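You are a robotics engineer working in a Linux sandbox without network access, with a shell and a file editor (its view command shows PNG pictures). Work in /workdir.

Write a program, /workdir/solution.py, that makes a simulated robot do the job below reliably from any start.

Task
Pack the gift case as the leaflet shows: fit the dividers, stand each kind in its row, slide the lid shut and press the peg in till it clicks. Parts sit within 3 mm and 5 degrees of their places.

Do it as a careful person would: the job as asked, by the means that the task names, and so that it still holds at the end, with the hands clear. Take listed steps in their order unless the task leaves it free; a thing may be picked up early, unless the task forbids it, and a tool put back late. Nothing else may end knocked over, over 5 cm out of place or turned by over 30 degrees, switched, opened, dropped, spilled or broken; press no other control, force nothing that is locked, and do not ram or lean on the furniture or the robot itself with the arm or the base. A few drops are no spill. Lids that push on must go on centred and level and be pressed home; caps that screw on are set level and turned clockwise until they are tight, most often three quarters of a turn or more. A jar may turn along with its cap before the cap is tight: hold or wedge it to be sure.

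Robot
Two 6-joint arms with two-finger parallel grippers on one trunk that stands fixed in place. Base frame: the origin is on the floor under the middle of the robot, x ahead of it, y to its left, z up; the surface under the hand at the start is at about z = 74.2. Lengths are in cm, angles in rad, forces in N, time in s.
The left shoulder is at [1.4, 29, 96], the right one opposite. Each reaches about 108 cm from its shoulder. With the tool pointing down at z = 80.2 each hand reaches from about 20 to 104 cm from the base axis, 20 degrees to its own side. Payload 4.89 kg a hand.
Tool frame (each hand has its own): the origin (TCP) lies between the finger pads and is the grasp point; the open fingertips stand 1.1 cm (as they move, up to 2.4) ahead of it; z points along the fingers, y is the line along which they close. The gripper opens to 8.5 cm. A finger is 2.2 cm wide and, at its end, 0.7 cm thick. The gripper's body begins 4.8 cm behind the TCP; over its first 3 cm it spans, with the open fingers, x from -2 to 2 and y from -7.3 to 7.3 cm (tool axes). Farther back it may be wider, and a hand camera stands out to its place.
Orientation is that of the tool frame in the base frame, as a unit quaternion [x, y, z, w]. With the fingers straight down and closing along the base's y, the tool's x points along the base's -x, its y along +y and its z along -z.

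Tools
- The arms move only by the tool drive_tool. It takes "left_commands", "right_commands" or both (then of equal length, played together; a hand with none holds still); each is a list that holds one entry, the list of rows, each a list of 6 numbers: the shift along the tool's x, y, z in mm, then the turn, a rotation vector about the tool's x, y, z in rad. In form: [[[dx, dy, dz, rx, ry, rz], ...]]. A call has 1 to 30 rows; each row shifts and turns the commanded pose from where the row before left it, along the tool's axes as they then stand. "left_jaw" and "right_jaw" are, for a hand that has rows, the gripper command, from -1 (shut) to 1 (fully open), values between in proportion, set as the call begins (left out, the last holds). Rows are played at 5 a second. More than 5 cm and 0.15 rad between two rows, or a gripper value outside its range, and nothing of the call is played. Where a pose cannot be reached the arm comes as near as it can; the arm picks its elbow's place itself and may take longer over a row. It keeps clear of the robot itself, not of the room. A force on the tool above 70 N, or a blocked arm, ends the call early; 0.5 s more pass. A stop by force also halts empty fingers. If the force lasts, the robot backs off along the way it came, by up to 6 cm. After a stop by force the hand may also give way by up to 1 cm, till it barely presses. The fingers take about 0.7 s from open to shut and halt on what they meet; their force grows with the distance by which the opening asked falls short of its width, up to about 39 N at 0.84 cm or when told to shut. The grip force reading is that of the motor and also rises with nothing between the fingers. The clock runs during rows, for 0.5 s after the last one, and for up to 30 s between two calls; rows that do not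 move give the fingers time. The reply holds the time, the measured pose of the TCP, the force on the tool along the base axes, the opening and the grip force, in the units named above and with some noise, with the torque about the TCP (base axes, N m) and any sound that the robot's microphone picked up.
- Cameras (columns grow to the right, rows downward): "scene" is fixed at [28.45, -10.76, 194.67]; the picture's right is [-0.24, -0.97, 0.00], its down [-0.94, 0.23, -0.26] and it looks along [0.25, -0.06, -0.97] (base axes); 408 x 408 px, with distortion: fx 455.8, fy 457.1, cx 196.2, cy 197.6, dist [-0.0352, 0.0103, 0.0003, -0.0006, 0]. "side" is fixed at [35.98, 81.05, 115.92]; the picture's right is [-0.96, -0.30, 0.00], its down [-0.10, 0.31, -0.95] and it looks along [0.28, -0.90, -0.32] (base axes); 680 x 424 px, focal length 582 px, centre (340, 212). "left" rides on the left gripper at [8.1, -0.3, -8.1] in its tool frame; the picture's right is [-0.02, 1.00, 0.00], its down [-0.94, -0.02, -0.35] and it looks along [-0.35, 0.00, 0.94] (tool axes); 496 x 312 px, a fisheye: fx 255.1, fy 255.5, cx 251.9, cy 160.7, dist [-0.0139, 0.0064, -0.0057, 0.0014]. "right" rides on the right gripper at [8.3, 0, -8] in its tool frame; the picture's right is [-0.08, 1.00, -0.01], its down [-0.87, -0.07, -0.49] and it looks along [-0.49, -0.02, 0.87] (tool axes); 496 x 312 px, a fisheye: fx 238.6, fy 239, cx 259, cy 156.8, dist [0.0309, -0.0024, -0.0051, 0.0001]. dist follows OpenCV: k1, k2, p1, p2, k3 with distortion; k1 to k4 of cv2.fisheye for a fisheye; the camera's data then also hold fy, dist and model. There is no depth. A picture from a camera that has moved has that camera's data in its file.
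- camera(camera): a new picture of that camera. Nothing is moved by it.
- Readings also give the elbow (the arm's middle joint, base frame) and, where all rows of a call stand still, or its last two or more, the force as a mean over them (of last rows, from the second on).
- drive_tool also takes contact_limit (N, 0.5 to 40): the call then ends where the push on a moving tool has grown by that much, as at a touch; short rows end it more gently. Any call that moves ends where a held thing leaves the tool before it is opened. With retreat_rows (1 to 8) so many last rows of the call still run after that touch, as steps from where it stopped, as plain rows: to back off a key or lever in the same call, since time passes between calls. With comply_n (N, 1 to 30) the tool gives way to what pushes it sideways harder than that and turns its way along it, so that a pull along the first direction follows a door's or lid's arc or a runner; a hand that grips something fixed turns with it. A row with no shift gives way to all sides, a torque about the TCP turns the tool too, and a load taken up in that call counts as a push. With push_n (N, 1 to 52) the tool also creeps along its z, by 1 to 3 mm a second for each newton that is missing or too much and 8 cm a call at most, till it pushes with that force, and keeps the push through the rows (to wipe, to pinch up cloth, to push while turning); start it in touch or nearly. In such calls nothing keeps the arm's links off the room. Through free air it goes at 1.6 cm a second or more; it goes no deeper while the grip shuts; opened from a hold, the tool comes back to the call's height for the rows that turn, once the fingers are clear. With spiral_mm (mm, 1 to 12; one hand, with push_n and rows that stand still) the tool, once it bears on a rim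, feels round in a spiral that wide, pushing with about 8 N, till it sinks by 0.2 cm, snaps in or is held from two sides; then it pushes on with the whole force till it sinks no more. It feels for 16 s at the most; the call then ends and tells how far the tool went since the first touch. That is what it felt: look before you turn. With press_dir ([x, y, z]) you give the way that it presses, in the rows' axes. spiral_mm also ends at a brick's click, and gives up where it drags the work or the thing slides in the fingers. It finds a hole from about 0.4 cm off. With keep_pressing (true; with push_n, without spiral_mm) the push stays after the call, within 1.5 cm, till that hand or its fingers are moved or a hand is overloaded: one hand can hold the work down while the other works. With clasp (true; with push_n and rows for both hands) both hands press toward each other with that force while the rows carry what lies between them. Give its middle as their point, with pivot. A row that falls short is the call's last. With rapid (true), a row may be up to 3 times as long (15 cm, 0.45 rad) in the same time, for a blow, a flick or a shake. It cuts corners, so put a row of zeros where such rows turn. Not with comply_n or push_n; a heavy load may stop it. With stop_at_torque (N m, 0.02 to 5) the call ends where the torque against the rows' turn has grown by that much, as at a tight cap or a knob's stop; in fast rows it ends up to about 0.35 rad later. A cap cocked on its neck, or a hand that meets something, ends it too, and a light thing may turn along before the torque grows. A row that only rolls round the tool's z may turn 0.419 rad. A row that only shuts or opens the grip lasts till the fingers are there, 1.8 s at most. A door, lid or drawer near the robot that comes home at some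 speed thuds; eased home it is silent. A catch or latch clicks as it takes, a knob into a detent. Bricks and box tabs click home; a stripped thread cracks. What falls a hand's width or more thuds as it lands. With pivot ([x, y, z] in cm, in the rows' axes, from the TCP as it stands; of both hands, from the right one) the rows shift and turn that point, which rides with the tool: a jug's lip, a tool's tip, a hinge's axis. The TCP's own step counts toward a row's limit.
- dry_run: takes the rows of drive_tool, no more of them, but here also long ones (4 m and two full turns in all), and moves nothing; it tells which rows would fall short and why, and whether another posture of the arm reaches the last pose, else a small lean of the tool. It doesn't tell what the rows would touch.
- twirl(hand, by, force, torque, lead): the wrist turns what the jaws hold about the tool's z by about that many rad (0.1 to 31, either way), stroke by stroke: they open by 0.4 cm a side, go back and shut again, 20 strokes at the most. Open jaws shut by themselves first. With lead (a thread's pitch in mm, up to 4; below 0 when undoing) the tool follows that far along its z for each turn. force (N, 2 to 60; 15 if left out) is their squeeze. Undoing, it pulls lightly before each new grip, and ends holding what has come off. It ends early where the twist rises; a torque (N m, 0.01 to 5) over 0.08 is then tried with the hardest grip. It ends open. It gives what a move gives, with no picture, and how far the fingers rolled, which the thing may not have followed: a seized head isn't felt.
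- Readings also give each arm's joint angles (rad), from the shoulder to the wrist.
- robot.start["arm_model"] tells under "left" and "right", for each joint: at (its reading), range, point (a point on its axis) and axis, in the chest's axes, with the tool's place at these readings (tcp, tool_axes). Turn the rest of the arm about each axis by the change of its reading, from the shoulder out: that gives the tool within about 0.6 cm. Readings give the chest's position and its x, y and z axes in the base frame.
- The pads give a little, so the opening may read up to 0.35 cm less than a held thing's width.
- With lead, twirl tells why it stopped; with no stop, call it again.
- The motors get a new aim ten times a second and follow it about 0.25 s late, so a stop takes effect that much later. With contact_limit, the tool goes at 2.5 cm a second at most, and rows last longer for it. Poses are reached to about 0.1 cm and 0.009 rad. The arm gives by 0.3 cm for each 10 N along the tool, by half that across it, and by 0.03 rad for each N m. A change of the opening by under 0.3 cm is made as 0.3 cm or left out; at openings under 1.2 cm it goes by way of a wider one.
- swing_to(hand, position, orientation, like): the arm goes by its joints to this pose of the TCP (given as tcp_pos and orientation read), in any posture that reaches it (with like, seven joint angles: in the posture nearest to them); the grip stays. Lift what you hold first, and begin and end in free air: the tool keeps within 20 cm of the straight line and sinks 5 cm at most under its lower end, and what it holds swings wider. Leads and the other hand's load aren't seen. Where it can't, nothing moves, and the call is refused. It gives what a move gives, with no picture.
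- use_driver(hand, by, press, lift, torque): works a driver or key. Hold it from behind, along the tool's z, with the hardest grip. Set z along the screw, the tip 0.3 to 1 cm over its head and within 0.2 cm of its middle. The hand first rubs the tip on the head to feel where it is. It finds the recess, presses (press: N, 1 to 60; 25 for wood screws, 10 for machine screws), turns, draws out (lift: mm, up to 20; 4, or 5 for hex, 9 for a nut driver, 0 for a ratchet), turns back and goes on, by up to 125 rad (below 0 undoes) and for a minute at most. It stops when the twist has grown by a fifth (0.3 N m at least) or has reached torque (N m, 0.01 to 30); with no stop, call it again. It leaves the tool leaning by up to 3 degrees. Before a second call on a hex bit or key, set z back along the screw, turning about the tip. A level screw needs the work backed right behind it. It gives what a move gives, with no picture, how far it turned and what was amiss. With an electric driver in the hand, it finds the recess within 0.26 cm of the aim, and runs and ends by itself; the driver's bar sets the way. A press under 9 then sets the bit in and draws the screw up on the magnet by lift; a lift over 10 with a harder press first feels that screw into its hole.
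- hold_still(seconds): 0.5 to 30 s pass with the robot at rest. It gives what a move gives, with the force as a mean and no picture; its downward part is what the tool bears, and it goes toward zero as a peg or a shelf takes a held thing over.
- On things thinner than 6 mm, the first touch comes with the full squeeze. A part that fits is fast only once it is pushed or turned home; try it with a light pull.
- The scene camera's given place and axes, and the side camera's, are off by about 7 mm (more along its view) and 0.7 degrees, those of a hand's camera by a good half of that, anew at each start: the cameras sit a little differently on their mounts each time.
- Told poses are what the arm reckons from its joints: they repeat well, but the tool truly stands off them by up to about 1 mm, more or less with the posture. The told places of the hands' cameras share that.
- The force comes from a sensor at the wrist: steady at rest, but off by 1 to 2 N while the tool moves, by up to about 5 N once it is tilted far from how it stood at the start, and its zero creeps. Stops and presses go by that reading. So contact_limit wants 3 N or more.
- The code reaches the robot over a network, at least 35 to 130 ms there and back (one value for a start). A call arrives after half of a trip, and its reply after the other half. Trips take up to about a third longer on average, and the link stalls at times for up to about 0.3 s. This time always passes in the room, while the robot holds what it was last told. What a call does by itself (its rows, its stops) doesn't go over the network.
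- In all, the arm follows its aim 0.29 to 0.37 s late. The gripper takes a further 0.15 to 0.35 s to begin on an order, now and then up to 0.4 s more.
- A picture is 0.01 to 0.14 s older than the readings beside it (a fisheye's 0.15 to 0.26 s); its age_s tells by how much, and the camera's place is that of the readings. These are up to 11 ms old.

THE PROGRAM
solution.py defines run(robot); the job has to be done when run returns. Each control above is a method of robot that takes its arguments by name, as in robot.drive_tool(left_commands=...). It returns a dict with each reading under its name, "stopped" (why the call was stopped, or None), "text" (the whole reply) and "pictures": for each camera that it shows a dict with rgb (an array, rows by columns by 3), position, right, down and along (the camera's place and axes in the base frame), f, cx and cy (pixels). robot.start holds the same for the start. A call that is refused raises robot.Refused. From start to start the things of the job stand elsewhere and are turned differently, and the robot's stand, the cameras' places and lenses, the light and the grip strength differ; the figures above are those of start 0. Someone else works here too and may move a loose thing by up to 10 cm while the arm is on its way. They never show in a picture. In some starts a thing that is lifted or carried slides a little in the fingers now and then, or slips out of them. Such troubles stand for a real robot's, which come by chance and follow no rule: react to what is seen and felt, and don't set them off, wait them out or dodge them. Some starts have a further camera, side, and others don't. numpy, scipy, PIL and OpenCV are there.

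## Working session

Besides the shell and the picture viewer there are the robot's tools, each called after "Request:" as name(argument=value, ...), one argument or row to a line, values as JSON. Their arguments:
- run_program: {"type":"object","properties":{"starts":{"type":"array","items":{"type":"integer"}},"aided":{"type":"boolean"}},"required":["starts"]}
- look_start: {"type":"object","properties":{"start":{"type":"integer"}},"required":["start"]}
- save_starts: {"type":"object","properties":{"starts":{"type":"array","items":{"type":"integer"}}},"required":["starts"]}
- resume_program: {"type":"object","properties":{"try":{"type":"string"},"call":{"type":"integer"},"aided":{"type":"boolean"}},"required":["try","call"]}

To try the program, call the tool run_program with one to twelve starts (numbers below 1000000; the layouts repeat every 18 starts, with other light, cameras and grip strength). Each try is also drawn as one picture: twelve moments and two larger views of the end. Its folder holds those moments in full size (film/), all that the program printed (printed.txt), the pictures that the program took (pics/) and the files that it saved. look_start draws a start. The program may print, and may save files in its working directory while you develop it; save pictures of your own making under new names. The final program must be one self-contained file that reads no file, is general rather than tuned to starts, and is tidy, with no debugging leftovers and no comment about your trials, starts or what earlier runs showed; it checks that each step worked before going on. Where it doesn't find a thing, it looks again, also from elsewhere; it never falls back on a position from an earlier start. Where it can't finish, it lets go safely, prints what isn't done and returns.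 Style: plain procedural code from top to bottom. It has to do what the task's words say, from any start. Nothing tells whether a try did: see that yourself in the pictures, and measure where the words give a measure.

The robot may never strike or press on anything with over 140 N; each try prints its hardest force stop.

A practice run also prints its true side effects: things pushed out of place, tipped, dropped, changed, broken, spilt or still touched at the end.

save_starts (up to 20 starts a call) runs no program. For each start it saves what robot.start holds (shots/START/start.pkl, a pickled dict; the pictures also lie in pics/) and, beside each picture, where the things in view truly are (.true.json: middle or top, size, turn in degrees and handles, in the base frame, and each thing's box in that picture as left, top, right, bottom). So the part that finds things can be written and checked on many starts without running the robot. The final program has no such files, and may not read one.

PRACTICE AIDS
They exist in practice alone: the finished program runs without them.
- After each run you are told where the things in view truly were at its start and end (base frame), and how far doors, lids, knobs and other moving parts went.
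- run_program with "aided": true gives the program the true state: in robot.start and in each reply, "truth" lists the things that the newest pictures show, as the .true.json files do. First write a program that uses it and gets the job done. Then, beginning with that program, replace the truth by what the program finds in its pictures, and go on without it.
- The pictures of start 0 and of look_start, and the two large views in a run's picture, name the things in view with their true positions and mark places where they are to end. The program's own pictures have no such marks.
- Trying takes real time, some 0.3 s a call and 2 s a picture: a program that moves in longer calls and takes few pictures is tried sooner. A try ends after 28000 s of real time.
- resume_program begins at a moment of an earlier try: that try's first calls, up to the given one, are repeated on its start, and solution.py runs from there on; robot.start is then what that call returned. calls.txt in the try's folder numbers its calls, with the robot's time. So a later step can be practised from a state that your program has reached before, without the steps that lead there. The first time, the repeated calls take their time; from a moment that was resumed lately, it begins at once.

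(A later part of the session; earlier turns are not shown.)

```bash
cd /workdir && cat dev/src/50_find.py dev/src/55_locate.py
```

```text
# ---------------------------------------------------------------- finding things

# How many there are of each kind, and the score from which a sighting counts.
WANTED = {"lid": (1, 2.6), "leaflet": (1, 2.0), "rack": (1, 0.8), "block": (1, 1.9),
          "bottle": (3, 1.95), "jar": (3, 2.0), "tin": (3, 2.0), "peg": (1, 2.45)}


def all_of(*kinds):
    return [thing for thing in now.things if thing.kind in kinds]


def loose(kind):
    return [thing for thing in all_of(kind) if thing.astray or not thing.packed]


def sightings(view, kind):
    """Candidates for a kind of thing on the free parts of the table."""
    size = SHAPES[kind].size
    step = 1.3 if size > 8 else 0.5
    places = grid(np.arange(15, 135, step), np.arange(-110, 90, step), [now.table])
    places = places[(inside_table(places) > -4) & (room_at(places, now.things) > 0.2)]
    rest = resting_pose(kind)
    yaws = {"leaflet": np.arange(-1.3, 1.3, 0.12), "rack": np.arange(0, 3.1, np.pi / 18)}.get(kind, np.arange(0, 6.2, np.pi / 18))
    yaws = yaws if kind not in TURNED else yaws[::2] if tilt_of(rest) else [0]
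    return search(view, kind, places, [turn(z=yaw) @ rest for yaw in yaws], 1.2 * step + 0.2, 12)


def note_table(cells):
    """The table's outline: its front edge is where the bare top sets in most sharply. A wall runs along its right end."""
    marks, steps = np.arange(0, 90, 0.5), []
    for angle in np.arange(-0.9, 0.9, 0.005):
        counts = np.searchsorted(np.sort(cells @ [np.cos(angle), np.sin(angle)]), marks)
        rise = counts[8:] - 2 * counts[4:-4] + counts[:-8]
        steps.append((rise.max(), np.cos(angle), np.sin(angle), marks[4 + rise.argmax()]))
    _, x, y, front = max(steps)
    cells = cells[cells @ [x, y] > front]
    now.table_edges = ConvexHull(cells).equations
    now.wall = np.array([y, -x, np.percentile(cells @ [y, -x], 99.9)])


def map_table(view):
    """Finds the table's outline. Returns a plan of cells and which of them show something other than bare table."""
    cells = grid(np.arange(5, 165, 0.5), np.arange(-130, 110, 0.5), [now.table]).reshape(320, 480, 3)
    eye = camera_pose(view)[:3, 3]
    seen, rays = in_picture(view, project(view, cells)), unit(cells - eye)
    for hand in HANDS:
        arm = posture(hand, tool(hand))
        for point in outline([tool(hand)[:3, 3], arm.wrist, arm.knuckle, arm.forearm_end, arm.elbow], False, 6)[:, :3]:
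            seen &= (rays @ (point - eye)) ** 2 < length(point - eye) ** 2 - 10 ** 2
    bare = cv2.medianBlur(np.uint8(tint_at(view, "table", cells) > 0.6), 5)
    _, labels, stats, _ = cv2.connectedComponentsWithStats(cv2.morphologyEx(bare * seen, cv2.MORPH_OPEN, np.ones((5, 5))))
    top = (labels > 0) & (stats[labels, cv2.CC_STAT_AREA] > 400) & np.isin(labels, labels[length(cells - now.case.pose[:3, 3]) < 28])
    note_table(cells[top][:, :2])
    return cells, seen & (bare == 0) & (tint_at(view, "shade", cells) < 0.5) & (inside_table(cells) > 1)


def note_clutter(view, cells, covered):
    """Whatever else stands on the table is an obstacle; the wider it is, the taller it is taken to be."""
    odd = np.uint8(covered & (sample(unexplained(view), project(view, cells)) > 0))
    count, labels = cv2.connectedComponents(cv2.morphologyEx(odd, cv2.MORPH_OPEN, np.ones((3, 3))))
    for label in range(1, count):
        blob = cells[labels == label]
        width = 0.5 * np.sqrt(len(blob))
        if room_at(blob, now.things).max() > 2.5 and 2 < width < 18:
            middle, size, angle = cv2.minAreaRect(np.float32(blob[:, :2]))
            corners = cv2.boxPoints(((0, 0), np.add(size, 0.5) / now.scale, angle))
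            form = shape([loft(*[np.c_[corners, np.full(4, z)] for z in (0, max(4.2, 2 * width - 5.5))], 0.02 * width ** 2)])
            now.things.append(new_thing("clutter", shift(*middle, now.table), form))


def admit(candidates):
    """Takes in the good sightings of things that are still missing."""
    for thing in sorted(candidates, key=lambda thing: -thing.score):
        count, needed = WANTED[thing.kind]
        if thing.score > needed and len(all_of(thing.kind)) < count and room_at(middle_of(thing), now.things) > 0.8:
            now.things.append(thing)
            if thing.kind == "rack":
                now.things += [new_thing("long divider", thing.pose @ spot(0, y, RACK_FLOOR)) for y in RACK_SLOTS]
            # A block that agrees poorly with its shape stands on its side, and is taller.
            if thing.kind == "block" and thing.score < 2.65:
                thing.shape = shape([loft(circle(3.0, 0), circle(3.0, 4.2))])


def missing():
    return [kind for kind in WANTED if len(all_of(kind)) < WANTED[kind][0]]


def scene_views():
    """Pictures from the scene camera: with the arms parked, then with the arms drawn together to show what they hid."""
    park(*HANDS)
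    yield take("scene")
    for hand in HANDS:
        travel(hand, shift(4, -17 * SIDE[hand]) @ now.aim[hand])
    yield take("scene")


def survey():
    """Takes stock of the table with the scene camera."""
    for look, view in enumerate(scene_views()):
        now.things = [thing for thing in now.things if look and thing.kind != "clutter" or thing.packed or thing.astray
                      or thing.kind in ("case", "rack", *DIVIDER_END) or now.held and now.held.thing is thing]
        cells, covered = map_table(view)
        for kinds in (["lid"], ["leaflet"], ["rack"], [*ROWS, "block"], ["peg"]):
            admit([thing for kind in kinds if kind in missing() for thing in sightings(view, kind)
                   if sum(ghost.kind == kind and length(middle_of(ghost) - middle_of(thing)) < 1.5 for ghost in now.ruled_out) < 2])
        note_clutter(view, cells, covered)
        if not missing():
            break


def find_case():
    """The case as the scene camera shows it, not yet sure of its size or of which end is open."""
    park(*HANDS)
    view, places = take("scene"), grid(np.arange(35, 125, 1.5), np.arange(-90, 70, 1.5), [now.table])
    attitudes, found = [turn(z=yaw) for yaw in np.arange(0, 3.1, np.pi / 18)], []
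    for now.scale in (0.94, 1.0, 1.06):
        found += [(thing, now.scale) for thing in search(view, "case", places, attitudes, 2.1, 8)]
    if not found:
        raise Trouble("the case is not to be seen")
    now.case, now.scale = max(found, key=lambda pair: pair[0].score)
    now.things = [now.case]


def traced(view, pose, doubt=2.4):
    """A stand-in for the case that is fitted freely to one picture."""
    stand_in = new_thing("case", pose)
    match(view, stand_in, doubt, axes=STANDING)
    stand_in.score = match(view, stand_in, 2.4, axes=STANDING) + fit([view], stand_in, axes=range(6), spans=(4, 2.5, 1.5))
    return stand_in


def upright(pose):
    return shift(*pose[:3, 3]) @ turn(z=heading(pose))


def calibrate():
    """Looks at the case from many sides: that gives its pose and size, and how each camera sits on its mount."""
    case = now.case
    top = points_of(case.pose, [0, 0, RIM])[0]
    stands = [(19, 0, 0, 0), (17, 0, 0, -12), (17, 0, 0, 12), (13, 1.4, -0.2, 0), (16, 0, 0.6, 0), (9, 0, 0, 0), (13, -1.4, -0.2, 0)]
    views = [view for hand in HANDS for stand in stands if (view := look_at(hand, top, *stand))]
    if len(views) < 4:
        raise Trouble("the case is out of reach")
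    ways_round = [[traced(view, case.pose @ turn(z=quarter * np.pi / 2), 4.5) for view in views[::len(views) // 3 + 1]]
                  for quarter in range(4)]
    likeliest = max(ways_round, key=lambda stand_ins: sum(stand_in.score for stand_in in stand_ins))
    case.pose = upright(max(likeliest, key=lambda stand_in: stand_in.score).pose)
    solve([edge_hits(view, traced(view, case.pose), 1.5) for view in views], case, case.pose, STANDING, 4, HANDS, True)
    case.score = fit(views, case, axes=STANDING, spans=(4, 2.5, 1.5), cameras=HANDS, sizing=True)
    if case.score < 0.55:
        raise Trouble("the pictures of the case don't agree")
    # Each arm reckons its place a little differently: that bias is taken out of its readings.
    for hand in HANDS:
        own, stand_in = [view for view in views if view.camera == hand], new_thing("case", case.pose)
        if len(own) > 3:
            fit(own, stand_in, axes=STANDING, cameras=[hand])
            now.bias[hand] = now.bias[hand] + (stand_in.pose - case.pose)[:3, 3]
            now.aim[hand] = tool(hand)
    now.table = case.pose[2, 3]
    park(*HANDS)
    view, stand_in = take("scene"), new_thing("case", case.pose)
    match(view, stand_in, 3.5)
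    solve([edge_hits(view, stand_in, 2)], case, case.pose, (), 1, ["scene"])
    now.things = [case]


def guises(thing):
    """What a thing may turn out to be at a closer look: kind, shape, pose and the score that proves it."""
    kind, form, pose = thing.kind, thing.shape, thing.pose
    if form is FALLEN.get(kind):
        return [(kind, form, pose, 0.9)]
    if kind in DIVIDER_END:
        return [(kind, form, pose, 0.65 if thing.packed else 1.2)]
    if thing.packed:
        return [(kind, form, pose, 1.0)]
    if kind in ROWS:
        return [(kind, SHAPES[kind], pose, 1.7 if kind == "bottle" else 1.9) for kind in ROWS]
    about = shift(*middle_of(thing))
    return [(kind, form, about @ turn(z=yaw) @ inverse(about) @ pose, 1.7) for yaw in (0, np.pi)]


def find_ends(view, divider):
    """Follows a divider's top edge to both ends: they tell its kind and its middle. Returns how clear the edge is."""
    along = np.arange(-280, 281) * 0.05
    points = points_of(divider.pose, grid(along, [-0.4, 0, 0.4], [DIVIDER_TOP]))
    colours = sample(cv2.GaussianBlur(view.rgb, (0, 0), 0.7), project(view, points)).reshape(-1, 3, 3)
    ridge = length(np.diff(colours - 0.7 * colours.mean(-1, keepdims=True), axis=1)).mean(1)
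    evidence = np.minimum(ridge / np.median(ridge[abs(abs(along) - 8) < 1] + 1e-6), 0.75) - 0.375
    evidence *= visible(view, points[1::3], others(divider))
    total, divider.kind, middle = max((evidence[abs(along - middle) < end].sum(), kind, middle)
                                      for kind, end in DIVIDER_END.items() for middle in along[abs(along) < 3])
    divider.shape, divider.pose = SHAPES[divider.kind], divider.pose @ spot(middle)
    return total / (0.375 * (abs(along) < DIVIDER_END[divider.kind]).sum())


def locate(view, thing, doubt=1.2):
    """Measures a thing in a hand's picture. Returns whether it is about where it was thought to be."""
    trials = [(0, thing.kind, thing.shape, thing.pose)]
    for thing.kind, thing.shape, thing.pose, needed in guises(thing):
        freedom = (thing.pose, (1, 5)) if thing.kind in DIVIDER_END and tilt_of(thing.pose) < 0.2 else ()
        score = match(view, thing, doubt, *freedom) + fit([view], thing, *freedom)
        if score > needed:
            trials.append((score, thing.kind, thing.shape, thing.pose))
    thing.score, thing.kind, thing.shape, thing.pose = max(trials, key=lambda trial: trial[0])
    return thing.score > 0


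def locate_case(view, doubt):
    """Measures the case in a hand's picture. Returns whether it was found there."""
    stand_in = new_thing("case", now.case.pose)
    match(view, stand_in, doubt)
    now.case.score = fit([view], stand_in)
    if now.case.score > 0.5:
        note_moved(now.case, stand_in.pose)
    return now.case.score > 0.5


def look_into_case():
    """Measures the case from above; if it has gone, the scene camera finds it first. Returns the hand's picture."""
    for attempt in range(3):
        top = points_of(now.case.pose, [0, 0, RIM])[0]
        view = next((view for hand in free_hands(top) if (view := look_at(hand, top, 15 + 2 * attempt, (None, 0, 0.8)[attempt]))), None)
        if view and (locate_case(view, 0.3) or locate_case(view, 2.4)):
            return view
        park(*HANDS)
        things, now.things = now.things, []
        places = now.case.pose[:3, 3] + grid(np.arange(-15, 15), np.arange(-15, 15), [0])
        attitudes = [turn(z=heading(now.case.pose) + yaw) for yaw in np.linspace(-0.7, 0.7, 11)]
        found = search(take("scene"), "case", places, attitudes, 1.5, 6)
        now.things = things
        if found:
            note_moved(now.case, found[0].pose)
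    raise Trouble("the case can't be measured")


def look_into_rack(rack):
    """Finds the dividers that stand in the rack, with the hand's camera across them so that it sees their ends."""
    top = points_of(rack.pose, [0, 0, RACK_FLOOR + DIVIDER_TOP])[0]
    hand = nearest_hand(top)
    out = top - now.shoulder[hand]
    view = look_at(hand, top, 11, wrap(2 * (heading(rack.pose) - np.arctan2(out[1], out[0])) + np.pi) / 2, back=-1)
    now.things = [thing for thing in now.things if thing not in riders(rack)]
    found = [new_thing("short divider", rack.pose @ spot(0, y, RACK_FLOOR)) for y in np.linspace(-8.6, 8.6, 11) if view]
    for divider in found:
        divider.score = locate(view, divider) and divider.score + find_ends(view, divider)
    for divider in sorted(found, key=lambda divider: -divider.score):
        if divider.score > 1.9 and len(all_of(divider.kind)) < 2 and room_at(middle_of(divider), all_of(*DIVIDER_END)) > 2:
            now.things.append(divider)
    if riders(rack) and len(all_of(*DIVIDER_END)) == 4:
        offsets = np.array([inverse(rack.pose) @ divider.pose for divider in riders(rack)])
        x, y = offsets[:, :2, 3].T / now.scale
        aside = y - RACK_SLOTS[abs(y[:, None] - RACK_SLOTS).argmin(1)]
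        rack.pose = rack.pose @ spot(x.mean(), aside.mean()) @ turn(z=np.mean([heading(offset) for offset in offsets]))


def find_dividers():
    """Looks into the rack; if dividers are missing there, it may have been moved, and the scene camera looks for it."""
    for rack in all_of("rack"):
        look_into_rack(rack)
        if len(all_of(*DIVIDER_END)) < 4:
            things, now.things = now.things, [thing for thing in others(rack) if thing not in riders(rack)]
            survey()
            for moved in all_of("rack"):
                look_into_rack(moved)
            if len(all_of(*DIVIDER_END)) <= sum(thing.kind in DIVIDER_END for thing in things):
                now.things = things
```

```bash
cd /workdir && cat dev/src/20_shapes.py; awk '$1>325 && $1<505' runs/039_start409/log.txt | cut -c1-170
```

```text
# ---------------------------------------------------------------- shapes
# Every thing has its origin in the middle of its underside. All sizes are multiplied by now.scale.

INNER_X, INNER_Y, CLOSED_END, OPEN_END, OUTER_Y = 10.657, 9.742, -11.81, 12.435, 10.918
FLOOR, SILL, RIM, HOLE_X = 0.8, 9.7, 11.216, 11.55
CELL_X, CELL_Y = 7.2, 6.6
# Heights of the lid's underside in its groove, and of the peg's tip when it is just set in and when it is home.
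GROOVE, PEG_SET, PEG_HOME = 9.79, 9.05, 8.32
PEG_TAPER = 0.035
DIVIDER_END = {"long divider": 10.412, "short divider": 9.453}
DIVIDER_TOP = 5.072
RACK_FLOOR, COMB_X, COMB_TOP, RACK_SLOTS = 0.6, 6.1, 2.0, 3.45 * np.array([-1.5, -0.5, 0.5, 1.5])
LID_X, LID_Y, PLATE, HANDLE_X, HANDLE_TOP, LID_HOLE_X = 11.5, 10.111, 0.6, 4.0, 2.834, 10.6
ROWS = {"bottle": CELL_Y, "jar": 0.0, "tin": -CELL_Y}
# Round things as stacks of sections: lower radius, lower height, upper radius, upper height.
TURNED = {"bottle": [(2.4, 0, 2.4, 5.0), (2.4, 5.0, 1.3, 6.8), (1.375, 6.8, 1.375, 8.503)],
          "jar": [(2.4, 0, 2.4, 6.0), (2.15, 6.0, 2.15, 7.99)],
          "tin": [(2.44, 0, 2.44, 7.99)],
          "peg": [(0.4, 0, 0.4, 2.0), (0.9, 2.0, 0.9, 3.633)]}
# The rings that show on them from the side (ends, labels, caps): radius and height.
RINGS = {"bottle": [(2.4, 0), (2.4, 1.05), (2.4, 4.25), (1.375, 6.8), (1.375, 8.5)],
         "jar": [(2.4, 0), (2.4, 1.62), (2.4, 4.72), (2.15, 6.6), (2.15, 7.99)],
         "tin": [(2.4, 0), (2.4, 1.78), (2.4, 5.16), (2.4, 7.99)],
         "peg": [(0.4, 0), (0.9, 2.0), (0.9, 3.633)]}


def rectangle(x0, x1, y0, y1, z):
    return np.array([[x0, y0, z], [x1, y0, z], [x1, y1, z], [x0, y1, z]], float)


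def circle(radius, z, count=16, x=0.0):
    angles = np.linspace(0, 2 * np.pi, count, endpoint=False)
    return np.c_[x + radius * np.cos(angles), radius * np.sin(angles), np.full(count, z)]


def grid(*axes):
    return np.stack(np.meshgrid(*axes, indexing="ij"), -1).reshape(-1, len(axes)).astype(float)


def loft(lower, upper, margin=0.0):
    """A convex solid between two rings of corners: its faces, points on its edges and the room it wants."""
    sides = [*zip(lower, upper), *zip(lower, np.roll(lower, 1, 0)), *zip(upper, np.roll(upper, 1, 0))]
    points = np.vstack([np.linspace(a, b, 2 + int(0.8 * length(b - a) ** 0.7)) for a, b in sides])
    faces = np.unique(ConvexHull(np.vstack([lower, upper])).equations.round(5), axis=0)
    return SimpleNamespace(faces=faces, points=np.unique(points.round(4), axis=0), margin=margin)


def box(x0, x1, y0, y1, z0, z1, margin=0.0):
    return loft(rectangle(x0, x1, y0, y1, z0), rectangle(x0, x1, y0, y1, z1), margin)


def outline(corners, closed=True, spacing=0.5, lit=True):
    """Samples along a chain of edges: point, direction and whether the left side is sure to be the brighter."""
    corners = np.array(corners, float)
    samples = []
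    for a, b in zip(corners[:None if closed else -1], np.roll(corners, -1, 0)):
        count = max(1, round(length(b - a) / spacing))
        samples += [np.r_[a + (b - a) * (k + 0.5) / count, unit(b - a), lit] for k in range(count)]
    return np.array(samples)


def shape(solids, edges=(), patches=()):
    """Solids take up room and hide things; edges and patches (tint, weight, points) show in pictures."""
    points = np.vstack([solid.points for solid in solids])
    middle = np.array([0, 0, points[:, 2].max() / 2])
    return SimpleNamespace(solids=solids, points=points, middle=middle, size=length(points - middle).max(),
                           margins=np.concatenate([np.full(len(solid.points), solid.margin) for solid in solids]),
                           edges=np.vstack([np.zeros((0, 7)), *edges]), patches=patches)


def case_shape():
    half = [(CLOSED_END, OUTER_Y), (OPEN_END, OUTER_Y), (OPEN_END, INNER_Y), (-INNER_X, INNER_Y)]
    rim = [(x, -y, RIM) for x, y in half] + [(x, y, RIM) for x, y in half[::-1]]
    sill = rectangle(INNER_X, OPEN_END, -INNER_Y, INNER_Y, SILL)
    return shape([box(CLOSED_END, OPEN_END, -OUTER_Y, OUTER_Y, 0, FLOOR),
                  box(CLOSED_END, OPEN_END, INNER_Y, OUTER_Y, 0, RIM),
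                  box(CLOSED_END, OPEN_END, -OUTER_Y, -INNER_Y, 0, RIM),
                  box(CLOSED_END, -INNER_X, -OUTER_Y, OUTER_Y, 0, RIM),
                  box(INNER_X, OPEN_END, -OUTER_Y, OUTER_Y, 0, SILL)],
                 [outline(rim), outline(sill[[1, 2]], False), outline(sill[[3, 0]], False),
                  outline(circle(0.45, SILL, 16, HOLE_X)[::-1])],
                 [("pale", 0.7, outline(rectangle(-11.2, 11.6, -10.3, 10.3, RIM), spacing=3)[:, :3]),
                  ("pale", 0.3, grid([-3, 0, 3], [-3, 0, 3], [FLOOR])),
                  ("pale", -0.6, outline(rectangle(-14, 14.6, -13.1, 13.1, RIM), spacing=4)[:, :3])])


def lid_shape():
    arrow = [(x, y - 5.58, PLATE) for x, y in [(-5.8, 0), (-3.65, 1.2), (-3.65, 0.42), (1.75, 0.42),
                                               (1.75, -0.42), (-3.65, -0.42), (-3.65, -1.2)]]
    plate = rectangle(0.8 - LID_X, LID_X, -LID_Y, LID_Y, PLATE)
    return shape([box(-LID_X, LID_X, -LID_Y, LID_Y, 0, PLATE), box(-HANDLE_X, HANDLE_X, -1, 1, PLATE, HANDLE_TOP)],
                 [outline(plate, False), outline([(-LID_X, 9.7, PLATE), (-LID_X, -9.7, PLATE)], False, 1.0),
                  outline(arrow, spacing=0.3), outline(circle(0.47, PLATE, 16, LID_HOLE_X)[::-1])],
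                 [("pale", 1.0, outline(rectangle(-9.7, 9.7, -8.5, 8.5, PLATE), spacing=3)[:, :3]),
                  ("dark", 0.3, grid([-2, 0, 2], [0], [1.7])),
                  ("dark", 0.2, grid([-4.5, -4, -2, 0], [-5.58], [PLATE])),
                  ("table", 0.8, outline(rectangle(-13.3, 13.3, -11.9, 11.9, PLATE), spacing=4)[:, :3])])


def divider_shape(end):
    ends = [outline([(x, y, 0.3), (x, y, DIVIDER_TOP)], False, lit=False) for x in (-end, end) for y in (-0.15, 0.15)]
    return shape([box(-end, end, -0.15, 0.15, 0, DIVIDER_TOP)],
                 [outline(rectangle(-end, end, -0.15, 0.15, DIVIDER_TOP)), *ends],
                 [("pale", 0.5, grid(np.linspace(0.3 - end, end - 0.3, 24), [0], [DIVIDER_TOP]))])


def seated_shape(kind):
    """In the case a divider's ends are hidden, and the floor may be brighter than its top."""
    end = DIVIDER_END[kind] - 1
    sides = [outline([(-end, y, z), (end, y, z)], False, lit=False) for y, z in grid([-0.15, 0.15], [0.05, DIVIDER_TOP])]
    return shape(SHAPES[kind].solids, [outline(rectangle(-end, end, -0.15, 0.15, DIVIDER_TOP)), *sides])


def rack_shape():
    """The rack is known by the dividers that stand in it."""
    return shape([box(-10, 10, -6.5, 6.5, 0, RACK_FLOOR)] + [box(x - 0.8, x + 0.8, -6.3, 6.3, 0, COMB_TOP) for x in (-COMB_X, COMB_X)],
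                 [outline(rectangle(-9.4, 9.4, y - 0.15, y + 0.15, RACK_FLOOR + DIVIDER_TOP), spacing=1) for y in RACK_SLOTS],
                 [("dark", 1.0, grid(np.linspace(-8.5, 8.5, 7), np.linspace(-5, 5, 7), [2.5])),
                  ("dark", -0.7, outline(rectangle(-12, 12, -8.5, 8.5, 2.5), spacing=3)[:, :3])])


def block_shape():
    """The little block with a hole that lies by the peg."""
    return shape([box(-2, 2, -2, 2, 0, 2.25)], [outline(rectangle(-2, 2, -2, 2, 2.25), lit=False), outline(circle(0.45, 2.25, 12)[::-1])],
                 [("dark", 0.6, circle(1.2, 2.25, 8)), ("table", -1.0, circle(1.3, 2.25, 8)), ("table", 1.0, circle(3.8, 2.25, 10))])


def leaflet_shape():
    slope = [[15.5, 0, 25.5], [0, 1, 0]]
    return shape([loft(rectangle(0, 22, -21, 21, 0), rectangle(17, 22, -21, 21, 28), 1.0)],
                 [outline(np.array([[1, 21], [0, 21], [0, -21], [1, -21]]) @ slope, False, 1)],
                 [("pale", 1.0, grid([0.07, 0.3, 0.55, 0.8], np.linspace(-18, 18, 10)) @ slope),
                  ("table", 0.5, grid([-2], np.linspace(-20, 20, 10), [0])),
                  ("table", 0.5, grid([0.1, 0.25, 0.4], [-25, 25]) @ slope)])


def turned_shape(kind, tint, chamfer):
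    sections = TURNED[kind]
    top_radius, top = sections[-1][2:]
    edges = [outline(circle(top_radius - chamfer, top, 48), lit=False)]
    if kind == "peg":
        edges = [outline(circle(top_radius - chamfer, z, 20), lit=False) for z in (2.0, top)]
        patches = [(tint, 1.0, np.vstack([circle(0.4, 2.5, 4), circle(0.4, 3.1, 4)])),
                   ("pale", 0.5, grid([0], [0], [0.4, 0.8, 1.2])), ("table", 0.5, grid([0], [-1.7, 1.7], [0.2, 1.2, 4.6])),
                   (tint, -0.8, grid([0], [-1.7, 1.7], [1.0, 2.8, 4.6]))]
    else:
        inside, around = circle(1.8, 5.3, 10), circle(4.0, 6, 10)
        patches = [(tint, 1.0, inside)]
        if kind == "bottle":
            edges.append(outline(circle(2.4, 5.0, 24), lit=False))
        else:
            # The cap shows either its colour or the glare of the lamp.
            cap = circle(top_radius - 0.5, top, 8)
            patches = [("pale", 0.4, cap), (tint, 0.3, cap), (tint, 0.6, circle(1.9, 6.0, 12))]
        patches += [("table", -0.4, inside), ("table", 0.4, around), (tint, -0.4, around)]
    return shape([loft(circle(r0, z0), circle(r1, z1)) for r0, z0, r1, z1 in sections], edges, patches)


def fallen_shape(kind):
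    """A shape with edges and patches that serve in any attitude."""
    form = SHAPES[kind]
    if kind in DIVIDER_END:
        end = DIVIDER_END[kind]
        slot, mouth = (CELL_X / 2, DIVIDER_TOP - 0.5) if kind == "long divider" else (CELL_Y / 2, 0.5)
        # Long straight edges abound, so the ends and slots are given as much say as they have.
        edges = [outline([(-end, y, z), (end, y, z)], False, 1.2, False) for y, z in grid([-0.15, 0.15], [0, DIVIDER_TOP])]
        edges += [outline([(x, y, 0.2), (x, y, DIVIDER_TOP)], False, 0.35, False) for x, y in grid([-end, end], [-0.15, 0.15])]
        edges += [outline([(x + side, y, mouth), (x + side, y, DIVIDER_TOP / 2)], False, 0.4, False)
                  for x, side, y in grid([-slot, slot], [-0.2, 0.2], [-0.15, 0.15])]
        face = grid([1.2 - end, -6.5, -5, -1.7, 0, 1.7, 5, 6.5, end - 1.2], [0], [1.3, 2.1, 2.9, 3.7])
        return shape(form.solids, edges, [("table", -1.0, face[::3]), ("busy", -1.0, face)])
    if kind in TURNED:
        tint, axis = {"bottle": "green", "jar": "yellow"}.get(kind, "red"), np.outer(np.linspace(0.15, 1.85, 6), form.middle)
        return shape(form.solids, [outline(circle(radius, z, 8 + int(8 * radius)), spacing=1, lit=False) for radius, z in RINGS[kind]],
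                     [("table", -0.5, axis), (tint, 0.5, axis[4:] if kind == "peg" else axis)])
    return shape(form.solids, [form.edges], [(tint, 0.4 * weight, points) for tint, weight, points in form.patches[:3]])


SHAPES = {"case": case_shape(), "lid": lid_shape(), "rack": rack_shape(), "leaflet": leaflet_shape(),
          "bottle": turned_shape("bottle", "green", 0.07), "jar": turned_shape("jar", "yellow", 0.04),
          "tin": turned_shape("tin", "red", 0.1), "peg": turned_shape("peg", "red", 0.03),
          "block": block_shape(), **{kind: divider_shape(end) for kind, end in DIVIDER_END.items()}}
FALLEN = {kind: fallen_shape(kind) for kind in (*DIVIDER_END, *TURNED, "lid")}
SEATED = {**SHAPES, **{kind: seated_shape(kind) for kind in DIVIDER_END}}
# A packed thing is in the case. One that is astray has fallen, or sits off its seat by more than its leeway.
Thing = make_dataclass("Thing", ["kind", "pose", "shape", "score", "packed", "astray", "leeway"], eq=False)


def new_thing(kind, pose, form=None):
    return Thing(kind, pose, form or SHAPES[kind], 0.0, False, False, 0.16 if kind in ROWS else 0.36 if kind == "peg" else 0.22)


def points_of(pose, points):
    """Points of a shape in the base frame, for one pose or a stack of them."""
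    return now.scale * np.reshape(points, (-1, 3)) @ np.swapaxes(pose[..., :3, :3], -1, -2) + pose[..., None, :3, 3]


def middle_of(thing):
    return points_of(thing.pose, thing.shape.middle)[0]


def heights_of(thing, pose):
    return points_of(pose, thing.shape.points)[:, 2]


def spot(x=0.0, y=0.0, z=0.0):
    """A shift within a shape."""
    return shift(*now.scale * np.array([x, y, z]))


def tip_ahead(width):
    """How far the fingertips stand ahead of the TCP; the fingers swing forward as they close."""
    return np.sqrt(5.75 ** 2 - (3.7 - (8.54 - width) / 2) ** 2) - 3.3


@lru_cache(maxsize=None)
def gripper_shape(width):
    tip, half = tip_ahead(width), width / 2
    solids = [loft(circle(4.3, -6.8, 10), circle(4.3, -24, 10), 0.5),
              box(3, 10.3, -2.4, 2.4, -13, -8.8, 1.0), box(-6.3, 0, -2.5, 2.5, -17, -11.5, 0.5)]
    for side in (-1, 1):
        def ring(depth, x, inner, outer):
            return rectangle(-x, x, side * inner, side * outer, tip - depth)
        solids += [loft(ring(0, 1.1, half, half + 0.72), ring(3.8, 1.1, half, half + 0.72)),
                   loft(ring(0.7, 0.68, half, half + 1.45), ring(3.8, 0.68, half, half + 1.45)),
                   loft(ring(3.8, 1.42, half, half + 1.5), ring(4.9, 1.42, half, half + 3.15)),
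                   loft(ring(4.9, 1.9, half, half + 3.15), ring(9.2, 1.9, min(half, 1.5), 6.2 + 0.17 * half), 0.2)]
    return shape(solids)


def distances(thing, points):
    """How far points lie outside each solid of a thing; the solids count along the first axis."""
    local = (apply(inverse(thing.pose), points) / now.scale).astype(np.float32)
    return now.scale * np.array([(np.tensordot(solid.faces[:, :3].astype(np.float32), local, (1, -1)).T + solid.faces[:, 3]).T.max(0)
                                 for solid in thing.shape.solids])


def room_at(points, things):
    return np.min([np.full(np.shape(points)[:-1], 99.0)] + [distances(thing, points).min(0) for thing in things], 0)


def inside_table(points):
    """How far points lie inside the table's outline."""
    return -(np.asarray(points)[..., :2] @ now.table_edges[:, :2].T + now.table_edges[:, 2]).max(-1)
 334.2   case left pic 32 0.98 err [ 0.02 -0.08 -0.04] yaw -0.0 tilt 0.0/0
 334.2   locate long divider left pic 32 True 1.16 err [0.08 0.09 0.05] yaw -0.1 tilt 0.0/0
 334.2 PLACED long divider 0.03
 339.5   dividers pic 33 s 3.31 err [-0.02  0.    0.03] yaw -0 s 3.21 err [-0.04  0.03  0.03] yaw -0
 339.5 DRAG rack [ 0. 20.] 0.00
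 354.7  gripped rack left cost 0.87 w 1.70 1.72 slack 2.40 hold [6.47 3.66 3.56] [ 0.  0. -1.]
 376.0   dividers pic 34 s 3.31 err [ 0.   -0.03  0.03] yaw -0 s 3.21 err [-0.03 -0.07  0.03] yaw -0
 376.0 FETCH short divider [93.6  31.57]
 381.8   locate short divider left pic 35 True 2.18 err [ 0.03 -0.04  0.03] yaw -0.4 tilt 0.0/0
 389.3   locate short divider left pic 36 True 2.15 err [ 0.03 -0.04  0.03] yaw -0.3 tilt 0.0/0
 394.5  gripped short divider left cost 1.32 w 0.32 0.33 slack 2.40 hold [-1.06  0.    5.27] [ 0.  0. -1.]
 404.6   brought pic 37 err [-0.03  0.09  0.03] yaw -0.4 tilt 0.3/0
 413.1    touch [-0.9  0.   1.1] [75.44 -4.94 79.76]
 416.7   lower 0.02 [-0.9   0.    1.1  -0.01 -0.16  0.03]
 425.1   case left pic 38 0.94 err [ 0.01 -0.07 -0.04] yaw -0.0 tilt 0.0/0
 425.1   locate short divider left pic 38 True 1.65 err [-0.01 -0.11  0.05] yaw -0.1 tilt 0.0/0
 425.1 PLACED short divider 0.03
 430.4   dividers pic 39 s 3.23 err [-0.03 -0.09  0.03] yaw -0
 430.4 FETCH short divider [96.97 30.11]
 436.1   locate short divider left pic 40 True 2.13 err [-0.01 -0.1   0.03] yaw -0.3 tilt 0.0/0
 443.8   locate short divider left pic 41 True 2.07 err [-0.02 -0.1   0.03] yaw -0.3 tilt 0.0/0
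 449.0  gripped short divider left cost 1.89 w 0.32 0.33 slack 2.40 hold [-1.06  0.    5.27] [ 0.  0. -1.]
 450.3    STOP stopped in row 3 (left hand): the held thing left the tool; the commanded pose is now the  [ 0.9 -1.2  0.7] [96.58 29.19 94.31]
 450.3    SOUND heard thud
 451.9 !! TROUBLE the left hand was held up on its way (pic 41)
 458.8   case left pic 42 0.97 err [ 0.03 -0.05 -0.04] yaw -0.0 tilt 0.0/0
 464.3   dividers pic 43 s 2.75 err [ 1.71  1.22 -1.47] yaw -0
 470.9 survey pic 44 case(75,-9|1.0) rack(94,33|2.3) shor(100,31|2.7) lid(90,-51|4.0) leaf(106,12|2.9) jar(59,-36|3.3) jar(67,-27|3.3) jar(99,-30|3.2) bloc(68,-46|3.1) ti
 483.4   dividers pic 45
 491.7 survey pic 46 case(75,-9|1.0) lid(90,-51|4.0) leaf(106,12|2.9) rack(94,33|0.9) long(99,31|10.7) long(96,32|10.7) long(92,34|10.7) long(89,35|10.7) jar(59,-36|3.3) 
 503.1   dividers pic 47
 503.1 HUNT short divider [94.46 33.39 74.67]
```

```bash
cd /workdir && cat dev/off.py; cat dev/src/30_vision.py
```

```text
# offline harness: exec the sources, serve stored pictures
import os; os.environ["OMP_NUM_THREADS"]=os.environ["OPENBLAS_NUM_THREADS"]="1"
import sys,glob,time; sys.path.insert(0,'/workdir/dev')
for f in sorted(glob.glob('/workdir/dev/src/*.py')): exec(compile(open(f).read(),f,'exec'))
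from data import load; from mont import mont
np.set_printoptions(precision=2,suppress=True,linewidth=170)
class Fake:
    def hold_still(s,seconds): return s.P['last']
    def camera(s,camera): return {'pictures':{camera:s.P}}
def setup(d):
    r=Fake(); r.start=d['start']; begin(r)
def V(P):
    now.robot.P=P; now.reply=P['last']; return take(P['cam'])
def draw(view,things,k=2,col=(255,0,255)):
    im=cv2.resize(view.rgb[...,::-1].astype(np.uint8),None,fx=k,fy=k,interpolation=cv2.INTER_CUBIC)
    for t in things:
        e=edges_in(view,t)[:,:3] if len(t.shape.edges) else t.shape.points
        for u in (project(view,points_of(t.pose,e))+.5)*k-.5:
            if 0<=u[0]<im.shape[1]-1 and 0<=u[1]<im.shape[0]-1: im[int(round(u[1])),int(round(u[0]))]=col
    return im
def crop(view,things,c,n,k):
    u=(project(view,np.array(c,float))+.5)*k
    return cv2.getRectSubPix(draw(view,things,k),(n*k,n*k),(int(u[0])-.5,int(u[1])-.5))
def tru(d,kind): return [t for t in d['truth'] if kind in t['name'].replace('sliding','')]
SC=[1.0485,1.0095,1.0005,1.0427,0.9416,0.9399,0.9926,1.0127,0.926,0.9738,0.9429,0.9843,0.9998,1.0611,0.9939,1.0178,1.07,0.9639]
import pickle
from PIL import Image
class Run:
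        s.path=path if path.startswith('/') else '/workdir/runs/'+path
        s.d=pickle.load(open(s.path+'/pics.pkl','rb')); s.files=sorted((f for f in glob.glob(s.path+'/pics/*.png') if int(os.path.basename(f).split('_')[0])>0),key=lambda f:int(os.path.basename(f).split('_')[0])); s.pics=s.d['pics']
        assert len(s.files)==len(s.pics),(len(s.files),len(s.pics))
    def view(s,k):
        P=dict(s.pics[k]); P['rgb']=np.array(Image.open(s.files[k]).convert('RGB')); setup(s.d); st=P['state']
        for key in ('scale','table','table_edges','table_colour'): setattr(now,key,st[key])
        if 'balance' in st: now.balance=dict(st['balance'])
        else:
            k0=[p['cam'] for p in s.pics].index(P['cam']); V(dict(s.pics[k0],rgb=np.array(Image.open(s.files[k0]).convert('RGB'))))
        now.camera_fix=dict(st['camera_fix']); now.bias=st.get('bias',now.bias); now.wall=st.get('wall',now.wall)
        for kind,pose,packed,form in st['things']:
            now.things.append(new_thing(kind,pose,form)); now.things[-1].packed=packed
        for t,(a,f) in zip(now.things,st.get('flags',[])): t.astray=a; t.shape=FALLEN[t.kind] if f else t.shape
        now.case=(all_of('case') or [None])[0]; v=V(P); s.truth=P['truth']; now.aim={h:tool(h) for h in HANDS}
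        if st['held']:
            h,kind,pose=st['held'][:3]; t=now.things[st['held'][3]] if len(st['held'])>3 else loose(kind)[0]
            t.pose=tool(h)@pose; now.held=SimpleNamespace(hand=h,thing=t,pose=pose,taken=pose)
        return v
    def err(s,t):
        c=points_of(t.pose,t.shape.middle+[.312*(t.kind=='case'),0,0])[0]
        T=[u for u in s.truth or [] if t.kind in u['name'].replace('sliding','')]
        return min((c-u['centre'] for u in T),key=length,default=np.full(3,np.nan))

# ---------------------------------------------------------------- pictures

ON_TABLE = (0, 1, 5)
STANDING = (0, 1, 2, 5)
IN_FINGERS = (0, 2, 4)
View = make_dataclass("View", ["camera", "told", "rgb", "fisheye", "bend", "focal", "centre", "grippers", "tints"], eq=False)


def ramp(values, low, high):
    return np.clip((values - low) / (high - low), 0, 1)


def tints_of(view):
    """For each tint, how much every pixel shows it; the table top in the same picture is the reference."""
    colours = cv2.GaussianBlur(view.rgb, (0, 0), 0.7) + 8
    on_table = project(view, grid(range(50, 100, 2), range(-50, 50, 2), [now.table]))
    if view.camera not in now.balance:
        # The table is the coolest colour about; a warm cast that would make it grey is taken out.
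        red, green, blue = sample(colours, on_table).T
        now.balance[view.camera] = np.clip(np.percentile([1, *2 * red[green > 50] / (green + blue)[green > 50]], 25) / 0.86, 1, 1.25)
    red, green, blue = np.moveaxis(np.minimum(colours * now.balance[view.camera] ** np.array([0, 1, 1]), 263, dtype=np.float32), -1, 0)
    warm, sunny = (red - green) / (red + green), (green - blue) / (green + blue)
    cool = (green + blue - 2 * red) / np.sqrt(red + green + blue)
    probes = sample(np.dstack([cool, sunny, red, green]), on_table)
    bare = probes[(probes[:, 0] > 0.3) & (probes[:, 3] > 50)]
    if len(bare) > 20:
        now.table_colour = np.median(bare, 0)
    table_cool, table_sunny, table_red, table_green = now.table_colour
    not_table = ramp(cool / table_cool, 0.45, 0.1)
    return {"table": (1 - not_table) * ramp(sunny - table_sunny, 0.1, 0.05) * ramp(green / table_green, 0.2, 0.35),
            "pale": not_table * ramp(red, min(table_red, 190), min(1.45 * table_red, 235)),
            "busy": cv2.dilate(length(grain_of(view, 0.8)[..., :2]), np.ones((3, 3))),
            "shade": ramp(warm, 0.0, -0.04) * ramp(green / table_green, 0.5, 0.35),
            "dark": ramp(warm, -0.02, 0.03) * ramp(green / table_green, 1.1, 0.7),
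            "red": ramp(warm - 0.9 * np.clip(sunny, 0, 0.3), 0.0, 0.12),
            "yellow": ramp(sunny - warm, 0.0, 0.16) * ramp(warm, -0.06, -0.025) * ramp(red / table_red, 0.7, 1.1),
            "green": ramp(sunny - table_sunny, 0.01, 0.1) * ramp(warm, 0.04, -0.02) * ramp(green / table_green, 1.2, 0.85)}


def take(camera):
    settle()
    picture = now.robot.camera(camera=camera)["pictures"][camera]
    told = shift(*picture["position"] - now.bias[camera])
    told[:3, :3] = np.c_[picture["right"], picture["down"], picture["along"]]
    fisheye = picture.get("model") == "fisheye"
    dist = np.r_[picture.get("dist", []), np.zeros(5)]
    view = View(camera, told, np.asarray(picture["rgb"], np.float32), fisheye,
                bend=np.r_[dist[[3, 2, 1, 0] if fisheye else [4, 1, 0]], 1],
                focal=np.array([picture["f"], picture.get("fy", picture["f"])]), centre=np.array([picture["cx"], picture["cy"]]),
                grippers=[(tool(hand), gripper_shape(round(opening(hand), 1))) for hand in HANDS], tints=None)
    view.tints = {tint: np.uint8(255 * share + 0.5) for tint, share in tints_of(view).items()}
    if now.held:
        now.held.thing.pose = tool(now.held.hand) @ now.held.pose
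    return view


def camera_pose(view):
    fix = now.camera_fix[view.camera]
    return view.told @ shift(*fix[:3]) @ turn(*fix[3:])


def project(view, points):
    local = apply(inverse(camera_pose(view)), points)
    aside = np.hypot(local[..., 0], local[..., 1]) + 1e-9
    radius = np.arctan2(aside, local[..., 2])
    radius = np.minimum(radius, 1.5) if view.fisheye else np.tan(np.minimum(radius, 0.95))
    return view.centre + view.focal * local[..., :2] * (radius * np.polyval(view.bend, radius ** 2) / aside)[..., None]


def in_parts(function, stack, size):
    """Applies a function to a long stack part by part."""
    return np.concatenate([function(stack[start:start + size]) for start in range(0, max(len(stack), 1), size)])


def sample(image, pixels):
    flat = np.r_[pixels.reshape(-1, 2), [[0, 0]]].astype(np.float32)
    values = in_parts(lambda part: cv2.remap(image, part[None], None, cv2.INTER_LINEAR)[0], flat, 30000)
    return values[:-1].reshape(pixels.shape[:-1] + image.shape[2:])


def tint_at(view, tint, points):
    return sample(view.tints[tint], project(view, points)) / np.float32(255)


def in_picture(view, pixels, border=3):
    return ((pixels > border) & (pixels < np.array(view.rgb.shape[1::-1]) - 1 - border)).all(-1)


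def pixels_per_cm(view, point):
    return view.focal[0] / length(point - view.told[:3, 3])


def blocked(eye, points, solids, grow):
    """Which of the sight lines from the eye to the points pass through a solid."""
    hit = np.zeros(len(points), bool)
    for solid in solids:
        outside = points @ solid.faces[:, :3].T + solid.faces[:, 3] - grow
        rate = (eye - points) @ solid.faces[:, :3].T + 1e-12
        crossing = -outside / rate
        hit |= np.where(rate < 0, crossing, 0).max(1).clip(0) < np.where(rate > 0, crossing, 1).min(1).clip(None, 0.8)
    return hit


def visible(view, points, things):
    eye = camera_pose(view)[:3, 3]
    clear = in_picture(view, project(view, points))
    bodies = [(pose, form, 1.0, 0.2) for pose, form in view.grippers]
    bodies += [(thing.pose, thing.shape, now.scale, -0.03) for thing in things if thing.kind != "clutter"]
    for pose, form, scale, grow in bodies:
        back = inverse(pose)
        clear[clear] = ~blocked(apply(back, eye) / scale, apply(back, points[clear]) / scale, form.solids, grow)
    return clear


def others(thing):
    return [other for other in now.things if other is not thing and not (thing and other.kind == thing.kind == "case")]


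def edges_in(view, thing):
    """The edges of a thing that this view shows, with the outlines of its round sides."""
    edges = [thing.shape.edges]
    eye = apply(inverse(thing.pose), camera_pose(view)[:3, 3]) / now.scale
    for radius, low, upper_radius, high in TURNED.get(thing.kind, []):
        if radius == upper_radius and length(eye[:2]) > 1.6 * radius:
            for side in (-1, 1):
                angle = np.arctan2(eye[1], eye[0]) + side * np.arccos(radius / length(eye[:2]))
                line = [(radius * np.cos(angle), radius * np.sin(angle), z) for z in (low + 0.2 * (high - low), high)]
                edges.append(outline(line, False, (0.1 + 0.1 * radius) * length(eye) / length(eye[:2]), lit=False))
    edges = np.vstack(edges)
    return edges[visible(view, points_of(thing.pose, edges[:, :3]), others(thing) + [thing])]


def patches_in(view, thing):
    return [(tint, weight, points[visible(view, points_of(thing.pose, points), others(thing))])
            for tint, weight, points in thing.shape.patches]


def edge_pixels(view, pose, edges):
    """Where edges lie in a picture, and their normals there."""
    pixels = project(view, points_of(pose, edges[:, :3]))
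    ahead = unit(project(view, points_of(pose, edges[:, :3] + 0.02 * edges[:, 3:6])) - pixels)
    return pixels, ahead[..., ::-1] * [1, -1]


@lru_cache(maxsize=9)
def grain_of(view, blur):
    """How clearly each pixel lies on an edge (as cosine and sine of twice its direction), and the slope of red."""
    smooth = cv2.GaussianBlur(view.rgb, (0, 0), blur)
    down, right = (blur * slope for slope in np.gradient(smooth, axis=(0, 1)))
    power = (right ** 2 + down ** 2).sum(-1) + (3 + 0.05 * smooth.mean(-1)) ** 2
    return np.dstack([(right ** 2 - down ** 2).sum(-1) / power, 2 * (right * down).sum(-1) / power, right[..., 0], down[..., 0]])


def blur_for(pixels):
    return 0.8 * 2 ** int(np.clip(np.log2(pixels), 0, 2))


def edge_score(view, poses, edges, blur):
    pixels, normals = edge_pixels(view, poses, edges)
    cosine, sine, right, down = np.moveaxis(sample(grain_of(view, blur), pixels), -1, 0)
    x, y = normals[..., 0], normals[..., 1]
    plausible = edges[:, 6] * (right * x + down * y) >= 0
    return (plausible * (cosine * (x * x - y * y) + sine * 2 * x * y)).sum(-1) / (len(edges) + 5)


def tint_score(view, poses, patches):
    return sum(weight * tint_at(view, tint, points_of(poses, points)).sum(-1) / max(len(points), 1) for tint, weight, points in patches)


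def nudged(pose, frame, axes, amounts):
    """The pose after shifts (axes 0 to 2) and turns (3 to 5) in a frame, one for each row of amounts."""
    motion = np.zeros((len(amounts), 6))
    motion[:, list(axes)] = amounts
    steps = np.tile(np.eye(4), (len(motion), 1, 1))
    steps[:, :3, 3], steps[:, :3, :3] = motion[:, :3], Rotation.from_rotvec(motion[:, 3:]).as_matrix()
    return frame @ steps @ inverse(frame) @ pose


def freedoms(thing):
    return ON_TABLE[:2] if thing.kind in TURNED and tilt_of(thing.pose) < 0.1 else ON_TABLE


def match(view, thing, doubt, frame=None, axes=None):
    """Moves a thing, by about doubt at most, to where it agrees best with a picture. Returns the score."""
    axes = axes or freedoms(thing)
    pattern = grid(*[np.arange(-3, 4) / (1 if axis < 3 else thing.shape.size) for axis in axes])
    density = pixels_per_cm(view, middle_of(thing))
    # Colours tell little against the wood of the case, between the fingers, or of a divider that may show only its edge.
    tinted = not (thing.packed or now.held and now.held.thing is thing or thing.astray and thing.kind in DIVIDER_END)
    step = doubt / 3
    while True:
        poses = nudged(thing.pose, shift(*middle_of(thing)) if frame is None else frame, axes, step * pattern)
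        patches = patches_in(view, thing) if tinted else []
        scores = tint_score(view, poses, patches) + edge_score(view, poses, edges_in(view, thing), blur_for(step * density))
        thing.pose = poses[np.argmax(scores - 1e-4 * length(pattern))]
        if step * density < 0.7:
            return scores.max()
        step /= 2.5


def edge_hits(view, thing, span):
    """For the edges in view, the picture's edge within span pixels: edges, places, normals, bright sides."""
    edges = edges_in(view, thing)
    pixels, normals = edge_pixels(view, thing.pose, edges)
    offsets = np.arange(-span - 1, span + 1.1, 0.5)
    across = pixels[:, None] + offsets[:, None] * normals[:, None]
    profiles = sample(cv2.GaussianBlur(view.rgb, (0, 0), 0.7), across)
    slopes = profiles[:, 2:] - profiles[:, :-2]
    strength, rows = length(slopes), np.arange(len(edges))
    peaks = (strength[:, 1:-1] >= strength[:, :-2]) & (strength[:, 1:-1] > strength[:, 2:])
    peaks &= edges[:, 6:] * slopes[:, 1:-1, 0] >= 0
    best = np.argmax(peaks * strength[:, 1:-1] / (1 + (offsets[2:-2] / span) ** 2), 1)
    before, peak, after = (strength[rows, best + k] for k in range(3))
    offset = offsets[best + 2] + 0.25 * (before - after) / np.minimum(before - 2 * peak + after, -1e-6)
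    found = peaks[rows, best] & (peak > 8)
    return SimpleNamespace(view=view, count=len(edges), edges=edges[found], normals=normals[found],
                           pixels=(pixels + offset[:, None] * normals)[found],
                           bright=np.sign(slopes[rows, best + 1].sum(-1))[found])


def solve(hits, thing, frame, axes, spread, cameras=(), sizing=False):
    """Least squares over edge hits for a thing's pose, and on request the cameras and the scale."""
    start, count = thing.pose, len(axes)
    usual = np.r_[np.zeros(count), 0.2, [now.scale] * sizing, np.zeros(6 * len(cameras))]
    leeway = np.r_[np.where(np.array(axes) < 3, 2.0, 0.3), 0.1, [1.0] * sizing, ([0.7] * 3 + [0.012] * 3) * len(cameras)]

    def misses(values):
        thing.pose = nudged(start, frame, axes, values[None, :count])[0]
        if sizing:
            now.scale = values[count + 1]
        now.camera_fix.update(zip(cameras, values[count + 1 + sizing:].reshape(-1, 6)))
        # Bright faces spill a little over their edges: values[count] is that spill in pixels.
        return np.concatenate([((project(hit.view, points_of(thing.pose, hit.edges[:, :3])) - hit.pixels) * hit.normals).sum(1)
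                               - values[count] * hit.bright for hit in hits])

    def costs(values):
        miss = misses(values)
        return np.r_[np.sign(miss) * spread * np.sqrt(np.log1p((miss / spread) ** 2)), (values - usual) / leeway]

    guess = np.r_[usual[:count + 1 + sizing], np.ravel([now.camera_fix[name] for name in cameras])]
    left = misses(least_squares(costs, guess, x_scale=leeway, ftol=1e-5, max_nfev=30).x)
    return (abs(left) < 0.8).sum() / (5 + sum(hit.count for hit in hits))


def fit(views, thing, frame=None, axes=None, spans=(2.5, 1.5), **more):
    """Fits a thing's edges to the pictures. Returns the share of them that agree."""
    axes = freedoms(thing) if axes is None else axes
    frame = shift(*middle_of(thing)) if frame is None else frame
    for span in spans:
        share = solve([edge_hits(view, thing, span) for view in views], thing, frame, axes, span / 3, **more)
    return share


def unexplained(view):
    """A mask of the picture without the things that are known."""
    mask = np.ones(view.rgb.shape[:2], np.uint8)
    for thing in now.things:
        for solid in thing.shape.solids:
            pixels = project(view, points_of(thing.pose, solid.points))
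            cv2.fillConvexPoly(mask, cv2.convexHull(pixels.round().astype(np.int32)), 0)
    return cv2.erode(mask, np.ones((3, 3)))


def search(view, kind, places, attitudes, doubt, count):
    """The likeliest sightings of a kind of thing among the given places on the table, the best first."""
    form = SHAPES[kind]
    points = form.patches[0][2]
    open_to_question = unexplained(view) * np.max([view.tints[tint] for tint, _, own in form.patches if own is points], 0) / np.float32(255)
    poses = []
    for attitude in attitudes:
        probes = places[:, None] + points_of(attitude, points[::max(1, len(points) // 4)])
        likely = places[sample(open_to_question, project(view, probes)).mean(1) > 0.2]
        poses.append(nudged(attitude, np.eye(4), (0, 1, 2), np.vstack([likely, places[:1]])))
    poses = np.vstack(poses)
    scores = in_parts(lambda part: tint_score(view, part, form.patches), poses, 3000)
    sightings = []
    while len(sightings) < count and scores.max() > 0.05:
        thing = new_thing(kind, poses[np.argmax(scores)])
        alike = (poses[:, :3, :3] * thing.pose[:3, :3]).sum((1, 2)) > 2.3
        scores[alike & (length(points_of(poses, form.middle)[:, 0] - middle_of(thing)) < 2 + form.size / 5)] = 0
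        thing.score = match(view, thing, doubt) + fit([view], thing, spans=(1.5,))
        sightings.append(thing)
    return sorted(sightings, key=lambda thing: -thing.score)
```

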